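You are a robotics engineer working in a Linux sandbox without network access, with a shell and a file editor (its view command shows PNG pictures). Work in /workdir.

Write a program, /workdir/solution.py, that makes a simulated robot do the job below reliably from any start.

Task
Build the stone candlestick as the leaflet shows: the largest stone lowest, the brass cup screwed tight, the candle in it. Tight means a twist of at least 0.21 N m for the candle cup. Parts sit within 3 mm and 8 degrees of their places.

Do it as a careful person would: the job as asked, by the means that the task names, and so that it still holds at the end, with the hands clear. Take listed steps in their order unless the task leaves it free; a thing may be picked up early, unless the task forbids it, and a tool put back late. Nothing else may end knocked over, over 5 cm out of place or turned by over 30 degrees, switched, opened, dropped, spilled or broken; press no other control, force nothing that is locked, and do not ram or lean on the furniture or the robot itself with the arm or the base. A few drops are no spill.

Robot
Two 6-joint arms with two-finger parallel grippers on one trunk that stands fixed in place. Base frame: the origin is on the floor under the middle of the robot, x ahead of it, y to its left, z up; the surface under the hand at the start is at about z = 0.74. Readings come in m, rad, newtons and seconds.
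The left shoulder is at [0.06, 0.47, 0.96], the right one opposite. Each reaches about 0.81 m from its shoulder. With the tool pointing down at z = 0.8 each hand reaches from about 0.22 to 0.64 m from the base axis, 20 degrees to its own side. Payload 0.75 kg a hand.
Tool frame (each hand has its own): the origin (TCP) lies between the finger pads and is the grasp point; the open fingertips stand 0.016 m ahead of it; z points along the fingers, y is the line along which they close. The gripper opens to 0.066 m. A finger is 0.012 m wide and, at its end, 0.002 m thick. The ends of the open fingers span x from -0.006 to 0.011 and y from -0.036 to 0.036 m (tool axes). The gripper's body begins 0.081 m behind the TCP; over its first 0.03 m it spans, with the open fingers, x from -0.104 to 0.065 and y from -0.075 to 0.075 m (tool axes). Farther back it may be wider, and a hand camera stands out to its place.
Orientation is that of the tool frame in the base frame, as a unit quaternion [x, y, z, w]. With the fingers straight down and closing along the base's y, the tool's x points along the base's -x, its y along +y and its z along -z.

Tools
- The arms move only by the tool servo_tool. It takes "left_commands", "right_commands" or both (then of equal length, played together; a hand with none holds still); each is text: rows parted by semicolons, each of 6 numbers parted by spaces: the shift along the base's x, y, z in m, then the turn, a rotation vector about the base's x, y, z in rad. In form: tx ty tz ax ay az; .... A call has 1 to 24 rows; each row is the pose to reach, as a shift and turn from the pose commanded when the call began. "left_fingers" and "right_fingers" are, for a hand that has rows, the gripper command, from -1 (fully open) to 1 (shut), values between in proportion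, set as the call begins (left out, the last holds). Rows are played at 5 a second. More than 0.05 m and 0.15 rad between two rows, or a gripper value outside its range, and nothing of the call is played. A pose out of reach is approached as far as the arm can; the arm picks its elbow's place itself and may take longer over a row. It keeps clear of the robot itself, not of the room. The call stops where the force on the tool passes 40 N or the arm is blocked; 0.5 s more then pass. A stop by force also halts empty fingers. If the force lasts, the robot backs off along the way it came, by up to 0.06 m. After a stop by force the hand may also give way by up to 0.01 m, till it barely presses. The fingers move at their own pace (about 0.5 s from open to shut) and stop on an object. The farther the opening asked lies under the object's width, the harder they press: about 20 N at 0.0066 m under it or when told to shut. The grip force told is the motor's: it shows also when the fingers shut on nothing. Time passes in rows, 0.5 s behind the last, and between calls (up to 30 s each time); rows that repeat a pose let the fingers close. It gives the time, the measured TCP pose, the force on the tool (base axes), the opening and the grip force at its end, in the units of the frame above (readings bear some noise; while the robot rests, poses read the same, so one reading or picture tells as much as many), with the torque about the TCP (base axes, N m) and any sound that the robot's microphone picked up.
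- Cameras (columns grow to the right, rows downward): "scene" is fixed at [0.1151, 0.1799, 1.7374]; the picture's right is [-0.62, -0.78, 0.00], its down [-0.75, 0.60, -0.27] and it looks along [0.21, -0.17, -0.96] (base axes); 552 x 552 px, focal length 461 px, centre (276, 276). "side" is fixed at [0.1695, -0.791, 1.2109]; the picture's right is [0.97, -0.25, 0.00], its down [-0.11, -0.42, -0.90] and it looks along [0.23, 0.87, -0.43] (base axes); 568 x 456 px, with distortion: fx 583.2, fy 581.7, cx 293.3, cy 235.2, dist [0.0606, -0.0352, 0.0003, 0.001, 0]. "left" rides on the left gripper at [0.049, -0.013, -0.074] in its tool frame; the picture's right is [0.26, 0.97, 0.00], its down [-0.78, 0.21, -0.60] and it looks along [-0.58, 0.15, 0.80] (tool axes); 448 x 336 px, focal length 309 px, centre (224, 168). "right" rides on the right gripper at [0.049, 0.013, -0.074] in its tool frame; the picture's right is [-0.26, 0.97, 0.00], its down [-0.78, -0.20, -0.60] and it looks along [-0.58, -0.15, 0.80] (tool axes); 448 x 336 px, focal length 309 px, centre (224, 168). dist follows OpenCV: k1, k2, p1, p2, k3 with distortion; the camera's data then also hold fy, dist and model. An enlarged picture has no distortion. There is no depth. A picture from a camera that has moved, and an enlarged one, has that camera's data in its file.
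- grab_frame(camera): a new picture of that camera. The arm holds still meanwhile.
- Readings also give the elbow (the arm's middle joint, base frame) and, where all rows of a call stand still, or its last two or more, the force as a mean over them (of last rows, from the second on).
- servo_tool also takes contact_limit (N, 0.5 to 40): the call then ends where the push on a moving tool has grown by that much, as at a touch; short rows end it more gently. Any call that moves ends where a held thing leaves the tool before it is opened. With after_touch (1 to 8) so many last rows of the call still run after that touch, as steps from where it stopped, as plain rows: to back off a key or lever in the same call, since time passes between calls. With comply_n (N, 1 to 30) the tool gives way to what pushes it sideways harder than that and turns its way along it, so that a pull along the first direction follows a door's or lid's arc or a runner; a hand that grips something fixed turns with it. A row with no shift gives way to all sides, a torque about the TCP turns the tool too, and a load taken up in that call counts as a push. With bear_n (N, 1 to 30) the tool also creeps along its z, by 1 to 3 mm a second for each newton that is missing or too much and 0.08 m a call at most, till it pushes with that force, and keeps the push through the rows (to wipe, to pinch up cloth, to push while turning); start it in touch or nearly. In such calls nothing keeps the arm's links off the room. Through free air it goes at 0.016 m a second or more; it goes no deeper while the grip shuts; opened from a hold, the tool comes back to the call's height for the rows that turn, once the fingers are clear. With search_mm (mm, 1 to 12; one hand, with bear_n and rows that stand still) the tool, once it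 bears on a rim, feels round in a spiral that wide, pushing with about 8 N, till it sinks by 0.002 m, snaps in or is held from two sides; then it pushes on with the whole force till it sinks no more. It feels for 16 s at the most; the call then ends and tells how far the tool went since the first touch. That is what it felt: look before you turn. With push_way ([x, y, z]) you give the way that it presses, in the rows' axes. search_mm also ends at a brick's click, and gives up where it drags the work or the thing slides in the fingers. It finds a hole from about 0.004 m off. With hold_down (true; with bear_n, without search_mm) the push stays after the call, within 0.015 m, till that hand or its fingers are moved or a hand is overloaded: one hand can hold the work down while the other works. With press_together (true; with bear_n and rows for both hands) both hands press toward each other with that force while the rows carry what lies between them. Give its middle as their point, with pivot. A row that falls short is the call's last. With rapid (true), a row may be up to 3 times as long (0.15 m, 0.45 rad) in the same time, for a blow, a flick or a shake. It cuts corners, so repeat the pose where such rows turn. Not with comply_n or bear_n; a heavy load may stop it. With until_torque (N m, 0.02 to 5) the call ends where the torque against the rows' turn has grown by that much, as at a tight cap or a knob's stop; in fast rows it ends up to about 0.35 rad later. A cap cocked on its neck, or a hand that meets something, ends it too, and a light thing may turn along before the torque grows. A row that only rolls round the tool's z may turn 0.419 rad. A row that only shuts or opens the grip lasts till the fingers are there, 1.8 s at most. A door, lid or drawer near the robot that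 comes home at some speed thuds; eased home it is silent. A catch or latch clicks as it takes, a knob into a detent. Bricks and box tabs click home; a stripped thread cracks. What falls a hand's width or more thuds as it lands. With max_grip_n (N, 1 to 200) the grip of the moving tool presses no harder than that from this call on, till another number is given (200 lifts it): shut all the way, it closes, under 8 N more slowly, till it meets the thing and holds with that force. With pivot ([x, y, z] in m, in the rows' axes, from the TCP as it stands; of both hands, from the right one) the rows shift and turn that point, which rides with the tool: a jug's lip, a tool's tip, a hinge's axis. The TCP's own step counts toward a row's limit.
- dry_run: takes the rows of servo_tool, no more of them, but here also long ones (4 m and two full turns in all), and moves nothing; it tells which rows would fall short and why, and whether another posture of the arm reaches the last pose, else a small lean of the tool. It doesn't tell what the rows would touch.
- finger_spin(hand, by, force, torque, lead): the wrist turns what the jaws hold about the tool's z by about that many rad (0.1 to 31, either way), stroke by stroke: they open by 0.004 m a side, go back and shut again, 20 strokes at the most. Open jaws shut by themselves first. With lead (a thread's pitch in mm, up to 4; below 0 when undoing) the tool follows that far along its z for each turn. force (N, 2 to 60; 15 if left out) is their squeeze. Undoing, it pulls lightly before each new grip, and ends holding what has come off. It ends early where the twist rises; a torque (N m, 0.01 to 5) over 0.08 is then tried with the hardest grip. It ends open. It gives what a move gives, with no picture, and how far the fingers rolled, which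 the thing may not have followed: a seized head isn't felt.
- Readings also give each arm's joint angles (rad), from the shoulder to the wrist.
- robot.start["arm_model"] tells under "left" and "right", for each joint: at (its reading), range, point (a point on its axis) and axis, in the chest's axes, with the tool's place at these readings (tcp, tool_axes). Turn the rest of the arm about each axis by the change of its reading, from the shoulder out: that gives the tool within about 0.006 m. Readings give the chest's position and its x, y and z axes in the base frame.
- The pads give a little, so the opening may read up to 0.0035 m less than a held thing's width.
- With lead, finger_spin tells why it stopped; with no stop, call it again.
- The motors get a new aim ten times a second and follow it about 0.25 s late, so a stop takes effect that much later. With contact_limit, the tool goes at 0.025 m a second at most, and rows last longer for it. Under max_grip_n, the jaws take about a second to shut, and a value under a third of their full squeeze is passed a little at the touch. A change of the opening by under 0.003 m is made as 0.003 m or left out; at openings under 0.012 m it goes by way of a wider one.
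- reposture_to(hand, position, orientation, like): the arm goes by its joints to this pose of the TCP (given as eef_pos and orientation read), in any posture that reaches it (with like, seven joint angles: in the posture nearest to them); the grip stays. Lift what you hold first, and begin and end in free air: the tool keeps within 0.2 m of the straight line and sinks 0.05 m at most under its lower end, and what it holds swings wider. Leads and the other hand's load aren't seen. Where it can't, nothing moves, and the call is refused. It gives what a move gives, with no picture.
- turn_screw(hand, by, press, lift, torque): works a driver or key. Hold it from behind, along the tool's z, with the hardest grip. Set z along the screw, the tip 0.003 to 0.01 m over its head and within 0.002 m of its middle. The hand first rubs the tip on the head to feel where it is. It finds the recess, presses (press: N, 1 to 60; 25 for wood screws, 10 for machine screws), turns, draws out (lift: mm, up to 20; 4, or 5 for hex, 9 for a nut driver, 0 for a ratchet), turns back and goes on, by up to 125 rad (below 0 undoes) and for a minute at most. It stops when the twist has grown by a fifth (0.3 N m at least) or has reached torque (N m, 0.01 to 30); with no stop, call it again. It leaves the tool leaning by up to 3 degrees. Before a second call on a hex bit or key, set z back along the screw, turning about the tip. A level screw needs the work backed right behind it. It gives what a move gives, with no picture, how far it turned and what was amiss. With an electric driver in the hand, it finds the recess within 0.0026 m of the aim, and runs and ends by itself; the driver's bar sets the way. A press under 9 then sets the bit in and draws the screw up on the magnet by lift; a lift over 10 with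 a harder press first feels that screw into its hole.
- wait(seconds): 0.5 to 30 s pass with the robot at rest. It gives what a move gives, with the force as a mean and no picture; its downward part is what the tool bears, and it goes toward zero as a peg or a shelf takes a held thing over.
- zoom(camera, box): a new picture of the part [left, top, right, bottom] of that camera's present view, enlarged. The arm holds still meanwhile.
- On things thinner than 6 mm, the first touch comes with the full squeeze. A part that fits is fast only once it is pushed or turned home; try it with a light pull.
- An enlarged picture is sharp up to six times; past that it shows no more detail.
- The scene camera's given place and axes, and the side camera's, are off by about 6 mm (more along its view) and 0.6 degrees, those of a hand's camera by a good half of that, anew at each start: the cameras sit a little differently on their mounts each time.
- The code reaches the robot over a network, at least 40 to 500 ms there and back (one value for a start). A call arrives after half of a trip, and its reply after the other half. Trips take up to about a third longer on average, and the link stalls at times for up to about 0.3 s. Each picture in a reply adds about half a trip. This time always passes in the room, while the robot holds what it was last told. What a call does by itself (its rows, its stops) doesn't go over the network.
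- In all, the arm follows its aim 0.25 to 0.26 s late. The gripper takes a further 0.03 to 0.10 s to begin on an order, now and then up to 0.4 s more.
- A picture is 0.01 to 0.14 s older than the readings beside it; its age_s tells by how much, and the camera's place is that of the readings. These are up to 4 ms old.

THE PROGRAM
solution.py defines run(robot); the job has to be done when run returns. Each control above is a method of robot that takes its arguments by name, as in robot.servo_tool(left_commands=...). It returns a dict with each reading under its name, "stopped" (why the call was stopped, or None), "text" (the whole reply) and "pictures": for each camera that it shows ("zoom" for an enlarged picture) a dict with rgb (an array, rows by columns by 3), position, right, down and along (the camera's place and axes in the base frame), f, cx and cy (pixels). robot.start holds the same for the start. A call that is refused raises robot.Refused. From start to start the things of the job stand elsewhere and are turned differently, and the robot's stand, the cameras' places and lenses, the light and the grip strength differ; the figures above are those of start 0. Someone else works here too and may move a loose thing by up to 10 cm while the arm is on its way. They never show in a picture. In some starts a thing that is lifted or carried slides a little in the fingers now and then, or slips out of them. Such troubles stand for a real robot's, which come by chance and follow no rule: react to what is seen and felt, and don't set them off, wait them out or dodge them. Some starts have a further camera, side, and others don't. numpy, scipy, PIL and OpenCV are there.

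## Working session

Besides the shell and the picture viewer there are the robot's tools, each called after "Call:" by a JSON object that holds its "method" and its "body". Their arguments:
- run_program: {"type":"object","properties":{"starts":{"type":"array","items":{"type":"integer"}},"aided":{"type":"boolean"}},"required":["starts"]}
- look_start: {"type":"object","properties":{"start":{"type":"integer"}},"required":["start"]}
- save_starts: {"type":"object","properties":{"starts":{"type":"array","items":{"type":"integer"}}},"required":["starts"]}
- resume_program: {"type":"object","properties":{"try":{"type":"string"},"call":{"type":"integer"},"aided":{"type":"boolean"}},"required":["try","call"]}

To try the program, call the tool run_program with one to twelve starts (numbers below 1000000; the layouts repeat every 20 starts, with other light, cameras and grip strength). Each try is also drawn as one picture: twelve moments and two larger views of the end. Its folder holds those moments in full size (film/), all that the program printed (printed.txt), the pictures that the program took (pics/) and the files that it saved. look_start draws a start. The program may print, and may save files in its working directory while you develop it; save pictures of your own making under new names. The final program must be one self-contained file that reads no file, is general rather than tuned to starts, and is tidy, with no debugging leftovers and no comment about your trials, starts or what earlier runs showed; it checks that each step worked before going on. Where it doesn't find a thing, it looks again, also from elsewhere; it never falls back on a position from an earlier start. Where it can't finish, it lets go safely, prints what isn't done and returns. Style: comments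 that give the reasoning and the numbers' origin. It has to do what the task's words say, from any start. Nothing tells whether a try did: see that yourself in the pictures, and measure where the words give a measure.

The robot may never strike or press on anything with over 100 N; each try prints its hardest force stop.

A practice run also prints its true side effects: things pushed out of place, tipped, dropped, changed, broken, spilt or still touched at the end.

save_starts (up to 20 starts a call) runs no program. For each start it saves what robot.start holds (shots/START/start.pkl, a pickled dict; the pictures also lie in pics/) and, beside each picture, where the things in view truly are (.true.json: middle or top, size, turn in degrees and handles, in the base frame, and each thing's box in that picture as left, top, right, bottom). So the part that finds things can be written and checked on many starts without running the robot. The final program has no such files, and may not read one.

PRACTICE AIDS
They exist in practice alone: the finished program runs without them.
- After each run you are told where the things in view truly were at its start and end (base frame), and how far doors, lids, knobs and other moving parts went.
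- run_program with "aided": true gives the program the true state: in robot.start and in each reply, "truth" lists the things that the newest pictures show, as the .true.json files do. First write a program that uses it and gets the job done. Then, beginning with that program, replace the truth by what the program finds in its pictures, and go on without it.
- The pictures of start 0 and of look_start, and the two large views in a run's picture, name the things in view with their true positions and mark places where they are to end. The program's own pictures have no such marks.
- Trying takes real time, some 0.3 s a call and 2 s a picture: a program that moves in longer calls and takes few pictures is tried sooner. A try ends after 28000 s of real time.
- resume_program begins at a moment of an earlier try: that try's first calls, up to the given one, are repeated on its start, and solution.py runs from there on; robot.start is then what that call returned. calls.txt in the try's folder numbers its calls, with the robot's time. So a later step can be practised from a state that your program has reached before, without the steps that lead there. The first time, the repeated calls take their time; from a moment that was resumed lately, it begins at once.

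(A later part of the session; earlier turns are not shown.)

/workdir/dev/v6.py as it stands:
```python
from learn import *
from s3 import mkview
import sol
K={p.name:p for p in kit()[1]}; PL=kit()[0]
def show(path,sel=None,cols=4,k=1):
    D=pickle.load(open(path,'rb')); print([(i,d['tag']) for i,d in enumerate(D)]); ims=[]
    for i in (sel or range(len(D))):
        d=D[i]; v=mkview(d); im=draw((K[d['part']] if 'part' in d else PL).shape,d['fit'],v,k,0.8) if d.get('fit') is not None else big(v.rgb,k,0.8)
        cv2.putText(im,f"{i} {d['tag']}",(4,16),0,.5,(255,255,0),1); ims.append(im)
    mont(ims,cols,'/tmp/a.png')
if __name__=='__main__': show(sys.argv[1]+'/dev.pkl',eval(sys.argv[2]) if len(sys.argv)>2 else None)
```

View /tmp/a.png

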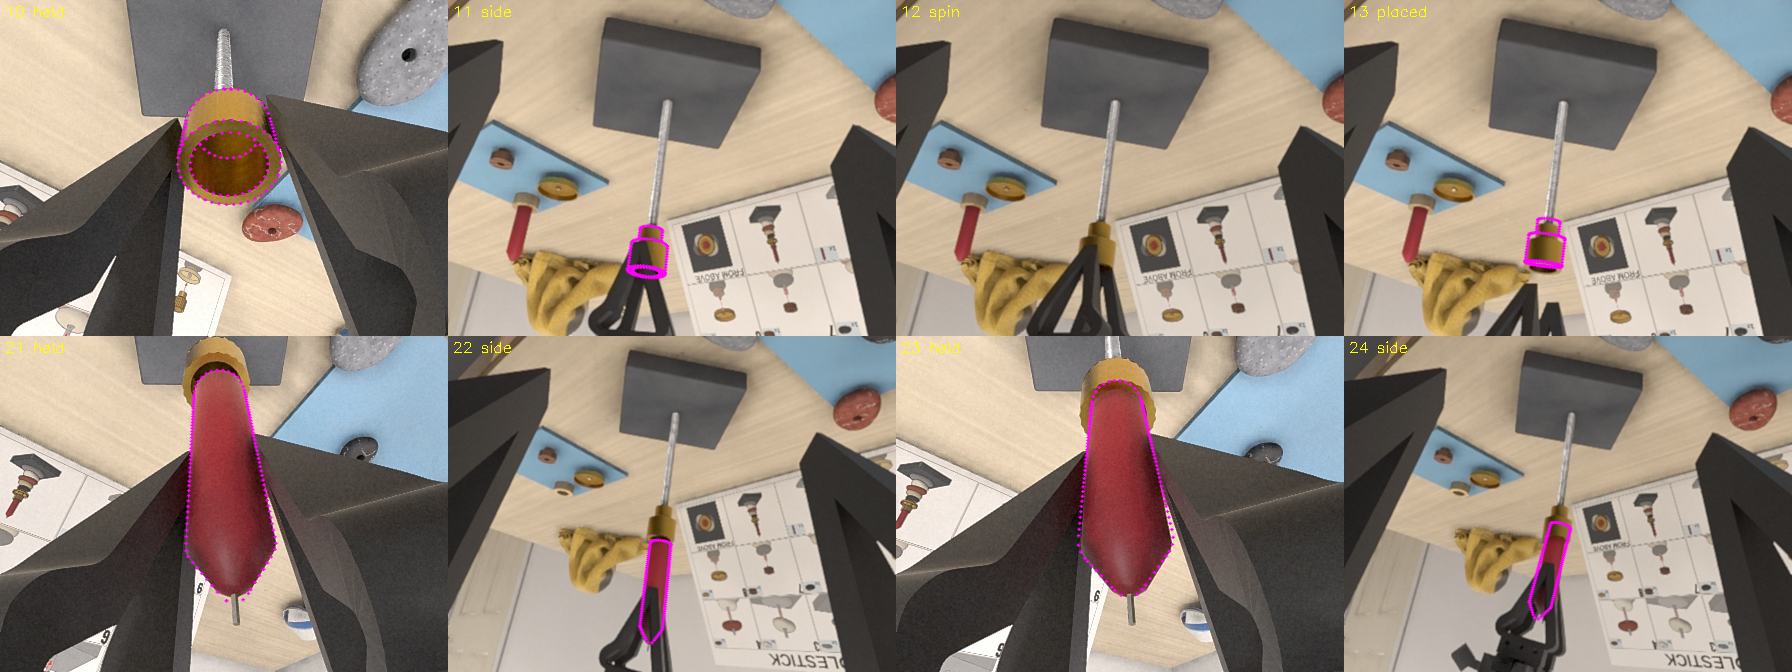

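```bash
cd /workdir
python3 dev/v6.py runs/018_start4 "[0]" | cut -c1-600; python3 dev/v6.py runs/018_start4 "[3,7,17,18,19,21,23,25,27,29,31,32]" >/dev/null
```

```text
[(0, 'exam'), (1, 'exam'), (2, 'table'), (3, 'table'), (4, 'table'), (5, 'table'), (6, 'table'), (7, 'table'), (8, 'table'), (9, 'table'), (10, 'table'), (11, 'exam'), (12, 'exam'), (13, 'near'), (14, 'near'), (15, 'held'), (16, 'held'), (17, 'own'), (18, 'mouth'), (19, 'scan'), (20, 'scan'), (21, 'scan'), (22, 'scan'), (23, 'scan'), (24, 'scan'), (25, 'scan'), (26, 'scan'), (27, 'scan'), (28, 'scan'), (29, 'scan'), (30, 'scan'), (31, 'scan'), (32, 'scan'), (33, 'own'), (34, 'mouth')]
```

View /tmp/a.png

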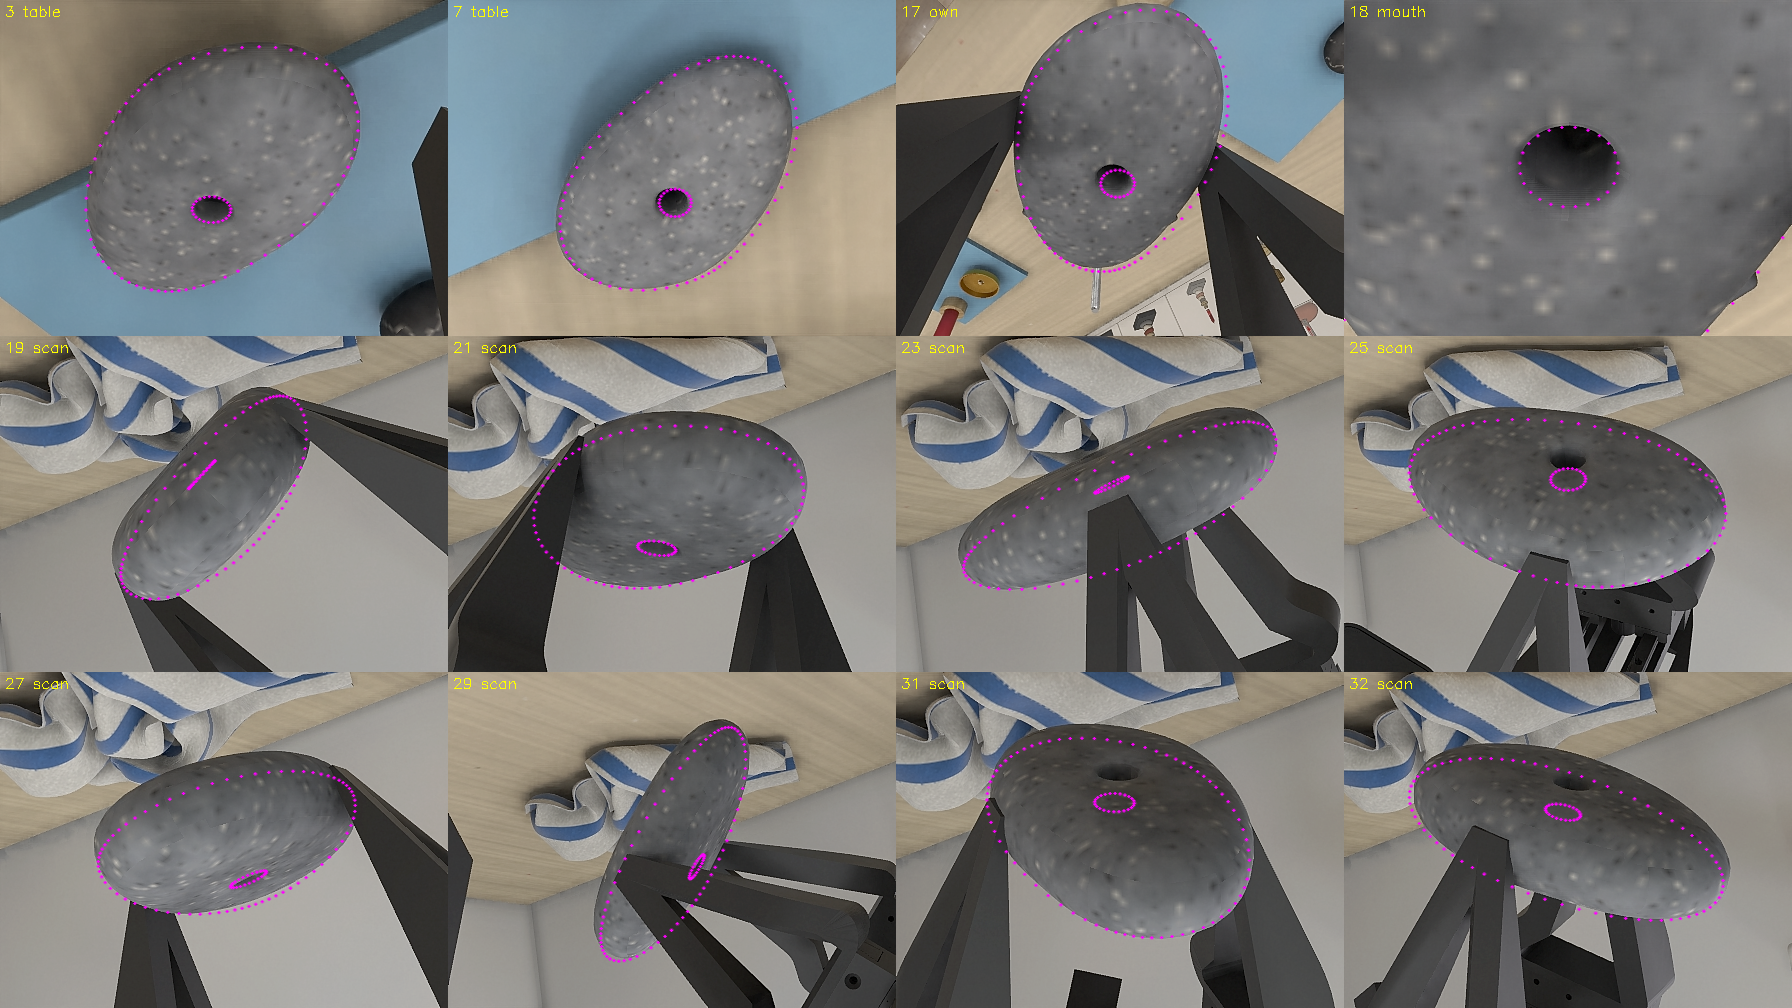

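```bash
cd /workdir && wc -l src/*.py dev/*.py
```

```text
   101 src/a_geometry.py
   180 src/b_shapes.py
   261 src/c_vision.py
    37 src/c_vision2_kit.py
   102 src/d0_scene.py
   283 src/d_arm.py
    63 src/e_gauge.py
   120 src/f_hand.py
   371 src/g_job.py
     8 dev/build.py
    24 dev/c1.py
    23 dev/data.py
    13 dev/f1.py
    49 dev/f2.py
    51 dev/fit0.py
    53 dev/hook.py
     9 dev/j1.py
    41 dev/learn.py
    70 dev/lib0.py
    27 dev/mkparts.py
    12 dev/mont.py
    28 dev/off.py
    17 dev/p1.py
     9 dev/p2.py
    17 dev/r1.py
    17 dev/r2.py
    16 dev/s1.py
    15 dev/s2.py
    22 dev/s3.py
    50 dev/s4.py
  1521 dev/sol.py
    21 dev/sv1.py
    10 dev/t1.py
    13 dev/t2.py
    15 dev/t3.py
    34 dev/t4.py
    12 dev/t5.py
     4 dev/v1.py
    16 dev/v2.py
    25 dev/v3.py
    11 dev/v4.py
     5 dev/v5.py
    11 dev/v6.py
    36 dev/x1.py
    60 dev/x2.py
    20 dev/x3.py
    26 dev/x4.py
    25 dev/x5.py
    26 dev/x6.py
    43 dev/x7.py
  4023 total
```

```bash
cd /workdir && cat src/a_geometry.py src/b_shapes.py
```

```text
"""Builds the stone candlestick.

The scene camera says roughly where the parts lie.  Everything fine is done with the hand cameras, by laying a
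known outline of a part on the edges in a picture.  The plinth, seen from several sides, is also the gauge that
takes the joints' errors out of each arm's readings.  Each part is looked at, taken, measured again as it sits in
the fingers, brought over the rod and let down; then it is checked that it is on.

Poses are 4 x 4 matrices; lengths are in metres and angles in radians.
"""
import itertools

import cv2
import numpy as np
from scipy.linalg import block_diag
from scipy.optimize import least_squares
from scipy.spatial.transform import Rotation

TABLE = 0.74                    # height of the table top, from the task sheet
UP = np.array([0.0, 0.0, 1.0])
DOWN = np.diag([-1.0, 1.0, -1.0])       # the tool's axes with the fingers down and the camera toward the robot


class Trouble(Exception):
    """A step did not work; the caller looks again and starts the step anew."""


# ------------------------------------------------------------------------------------------------- geometry

def norm(v):
    return np.linalg.norm(v, axis=-1)


def unit(v):
    return v / np.maximum(norm(v), 1e-12)[..., None]


def wrap(angle):
    return (angle + np.pi) % (2 * np.pi) - np.pi


def turn(x=0.0, y=0.0, z=0.0):
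    """The rotation matrix of a rotation vector."""
    return cv2.Rodrigues(np.array([x, y, z], float))[0]


def turn_of(matrix):
    return Rotation.from_matrix(matrix[:3, :3]).as_rotvec()


def turn_between(a, b):
    """The shortest rotation that takes the direction a to the direction b."""
    axis = np.cross(a, b)
    return turn(*unit(axis) * np.arctan2(norm(axis), np.dot(a, b)))


def frame(place=(0, 0, 0), axes=np.eye(3)):
    pose = np.eye(4)
    pose[:3, :3], pose[:3, 3] = axes, place
    return pose


def inverse(pose):
    return frame(-pose[:3, :3].T @ pose[:3, 3], pose[:3, :3].T)


def carry(pose, points):
    return np.asarray(points, float) @ pose[:3, :3].T + pose[:3, 3]


def shifted(pose, by):
    return frame(pose[:3, 3] + by, pose[:3, :3])


def nudged(pose, step):
    """The pose shifted by step[:3] and turned about its own origin by step[3:]."""
    return frame(pose[:3, 3] + step[:3], turn(*step[3:]) @ pose[:3, :3])


def step_between(start, end):
    """The step that nudges one pose to the other."""
    return np.r_[end[:3, 3] - start[:3, 3], turn_of(end[:3, :3] @ start[:3, :3].T)]


def heading(pose):
    return np.arctan2(pose[1, 0], pose[0, 0])


def lean(pose):
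    """The angle between a pose's z axis and the vertical."""
    return np.arccos(np.clip(pose[2, 2], -1, 1))


def ring(count):
    """Unit vectors round the z axis."""
    angle = (np.arange(count) + 0.5) * 2 * np.pi / count
    return np.c_[np.cos(angle), np.sin(angle), np.zeros(count)]


def least(choices):
    """The choice whose first entry, its cost, is least; None if there is no choice."""
    return min(choices, key=lambda choice: choice[0], default=None)


# ------------------------------------------------------------------------------------------------- shapes
# A shape's outline(eye) gives, in the shape's own frame, points on the edges seen from the eye, for each the
# outward normal of the plane through the eye and that edge, and a kind: RIM for an edge of any sort, HOLE where
# the side that the normal points to is dark, LIT where it is bright.
RIM, HOLE, LIT = 0, -1, 1
ROD_RADIUS, ROD_TOP, PLINTH_HALF, PLINTH_TOP = 0.004, 0.152, 0.065, 0.026      # heights above the table


def edge_normals(points, tangents, outward, eye):
    normals = unit(np.cross(tangents, points - eye))
    return normals * np.where((normals * outward).sum(-1) < 0, -1, 1)[..., None]


def joined(pieces):
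    return (np.vstack([p[0] for p in pieces]), np.vstack([p[1] for p in pieces]),
            np.concatenate([np.full(len(p[0]), p[2]) for p in pieces]))


def box(low, high):
    return np.array(list(itertools.product(*zip(low, high))), float)


def block_outline(corners, eye, spacing, bevel=0.0):
    """Points and normals along the silhouette of a convex block, grown by the radius of its edges."""
    middle = corners.mean(0)
    rays = (corners - eye) @ turn_between(UP, unit(middle - eye))
    order = cv2.convexHull((rays[:, :2] / rays[:, 2:]).astype(np.float32), returnPoints=False)[:, 0]
    points, tangents = [], []
    for start, end in zip(corners[order], corners[np.roll(order, 1)]):
        count = max(int(norm(end - start) / spacing), 1)
        points.append(start + np.outer((np.arange(count) + 0.5) / count, end - start))
        tangents.append(np.tile(end - start, (count, 1)))
    points = np.vstack(points)
    normals = edge_normals(points, np.vstack(tangents), points - middle, eye)
    return points + bevel * normals, normals


class Fingers:
    """The two fingers in the tool's frame, as wedges measured from the hand cameras' pictures."""
    tip = box((-0.0012, 0.0, 0.0156), (0.0086, 0.0020, 0.0156))[::2]        # y counts from the pad outward
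    root = box((-0.0176, 0.0046, -0.03), (0.0178, 0.0221, -0.03))[::2]

    def __init__(self, gap):
        self.gap = gap

    def wedges(self, length=1.0):
        corners = np.vstack([self.tip, self.tip + length * (self.root - self.tip)]) + [0, self.gap / 2, 0]
        return corners, corners * [1, -1, 1]

    def outline(self, eye):
        pieces = []
        for wedge in self.wedges():
            points, normals = block_outline(wedge, eye, 0.002)
            free = points[:, 2] > -0.02         # further back the wedge runs into the finger's base
            pieces.append((points[free], normals[free], LIT))
        return joined(pieces)


class Plinth:
    """The slate block with its rod; the origin lies on the table, under the rod."""
    bevel = 0.003
    corners = box((bevel - PLINTH_HALF,) * 2 + (bevel,), (PLINTH_HALF - bevel,) * 2 + (PLINTH_TOP - bevel,))
    half = np.array([PLINTH_HALF, PLINTH_HALF, 0.0])

    def __init__(self):
        self.built = PLINTH_TOP         # the height up to which parts cover the rod

    def skin(self):
        flat = np.linspace(-PLINTH_HALF, PLINTH_HALF, 17)
        top = [(x, y, PLINTH_TOP) for x in flat for y in flat]
        return np.vstack([top] + [ring(6) * ROD_RADIUS + UP * z for z in np.linspace(PLINTH_TOP, ROD_TOP, 30)])

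    def outline(self, eye):
        pieces = [(*block_outline(self.corners, eye, 0.005, self.bevel), LIT)]
        rod = np.outer(np.arange(self.built + 0.004, ROD_TOP - 0.002, 0.004), UP)
        across = unit(np.cross(UP, rod - eye))
        pieces += [(rod + side * ROD_RADIUS * across, side * across, RIM) for side in (-1, 1)]
        return joined(pieces)


POWERS = np.array([p for p in itertools.product(range(6), repeat=3) if sum(p) <= 5 and p[2] <= 1])


class Stone:
    """A drilled pebble; the origin is the middle of its hole, z runs along the hole and x along its length.

    A convex body is given by how far it reaches in each direction.  Here that is an ellipsoid's reach, changed
    by a polynomial in the direction (the terms are POWERS, the factors in thousandths).
    """

    def __init__(self, half, factors, mouth):
        self.half, self.factors = np.array(half), np.array(factors) / 1000
        self.mouth = np.array(mouth)        # the hole's upper rim: radius, height and its slopes along x and y

    def terms(self, directions):
        scaled = directions * self.half
        return norm(scaled)[..., None] * (unit(scaled)[..., None, :] ** POWERS).prod(-1)

    def reach(self, directions):
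        return norm(directions * self.half) + self.terms(directions) @ self.factors

    def touch(self, directions):
        """The surface points that have these normals: the gradient of the reach."""
        steps = np.eye(3) * 1e-4
        return (self.reach(directions[:, None] + steps) - self.reach(directions[:, None] - steps)) / 2e-4

    def skin(self):
        return self.touch(np.vstack([unit((ring(32) + UP * z) / self.half) for z in (-1, -0.3, 0, 0.3, 0.7, 1.5)]))

    def outline(self, eye):
        # Normals are spread evenly on the sphere that the ellipsoid is a stretched copy of, then leaned toward
        # the eye until their tangent planes pass through it.
        toward = unit(eye / self.half)
        around = ring(72) @ turn_between(UP, toward).T
        leaning = np.zeros((len(around), 1))
        for _ in range(4):
            normals = (around + leaning * toward) / self.half
            leaning = leaning + ((self.reach(normals) - normals @ eye) / norm(eye / self.half))[:, None]
        normals = unit((around + leaning * toward) / self.half)
        out = ring(24)
        rim = out * self.mouth[0]
        rim[:, 2] = (self.mouth[1] + rim[:, :2] @ self.mouth[2:]) * np.sign(eye[2])
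        tangents = np.roll(rim, 1, 0) - np.roll(rim, -1, 0)
        return joined([(self.touch(normals), normals, RIM), (rim, edge_normals(rim, tangents, -out, eye), HOLE)])


class Turned:
    """A turned part, given by its cross-section: corners (radius, height) in mm, anticlockwise, about an origin
    on the axis at half height.  Where creases is false, the corners show only in the silhouette."""
    cell = 0.0001

    def __init__(self, section, creases=True):
        self.section, self.creases = np.array(section) / 1000, creases
        self.half = np.array([self.section[:, 0].max()] * 2 + [self.section[:, 1].max()])
        self.solid = np.zeros((int(2 * self.half[2] / self.cell) + 5, int(self.half[0] / self.cell) + 5), np.uint8)
        cv2.fillPoly(self.solid, [np.round(self.cells(self.section)).astype(np.int32)], 1)
        self.solid = cv2.erode(self.solid, np.ones((3, 3)))

    def cells(self, places):
        return (places + [0, self.half[2]]) / self.cell + [0, 1]

    def reach(self, directions):
        return (np.stack([norm(directions[..., :2]), directions[..., 2]], -1) @ self.section.T).max(-1)

    def skin(self):
        ends = zip(self.section, np.roll(self.section, 1, 0))
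        places = np.vstack([np.linspace(a, b, int(norm(b - a) / 0.006) + 1, endpoint=False) for a, b in ends])
        return np.vstack([ring(int(radius / 0.001) + 1) * radius + UP * height for radius, height in places])

    def in_sight(self, points, eye):
        path = points[:, None] + unit(eye - points)[:, None] * np.geomspace(0.0004, 0.07, 50)[:, None]
        cells = self.cells(np.stack([norm(path[..., :2]), path[..., 2]], -1)).round().astype(int)
        cells = np.clip(cells, 0, np.array(self.solid.shape[::-1]) - 1)
        return ~self.solid[cells[..., 1], cells[..., 0]].any(1)

    def outline(self, eye):
        sides = np.roll(self.section, -1, 0) - self.section
        faces = unit(sides[:, ::-1] * [1, -1])      # outward normals of the sides that begin at each corner
        pieces = []
        for (radius, height), side, face, last in zip(self.section, sides, faces, np.roll(faces, 1, 0)):
            if radius > 0.003:
                out = ring(max(int(radius / 0.00035), 24))
                points = out * radius + UP * height
                facing = [((out * f[0] + UP * f[1]) * (eye - points)).sum(-1) > 0 for f in (face, last)]
                keep = (facing[0] | facing[1]) if self.creases else (facing[0] != facing[1])
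                points, out = points[keep], out[keep]
                pieces.append((points, edge_normals(points, np.cross(UP, out), out, eye)))
            # An outer wall's silhouette lies where its normal is square to the line of sight.
            cosine = (radius + face[1] * (height - eye[2]) / max(face[0], 1e-6)) / max(norm(eye[:2]), 1e-6)
            if face[0] > 0.1 and radius > 0.003 and abs(cosine) < 0.95:
                count = max(int(norm(side) / 0.002), 1)
                along = [radius, height] + np.outer((np.arange(count) + 0.5) / count, side)
                for angle in np.arctan2(eye[1], eye[0]) + np.arccos(cosine) * np.array([-1, 1]):
                    basis = np.array([[np.cos(angle), np.sin(angle), 0], UP])
                    pieces.append((along @ basis, np.tile(face @ basis, (count, 1))))
        points, normals, kinds = joined([(*piece, RIM) for piece in pieces])
        keep = self.in_sight(points, eye)
        return points[keep], normals[keep], kinds[keep]
```

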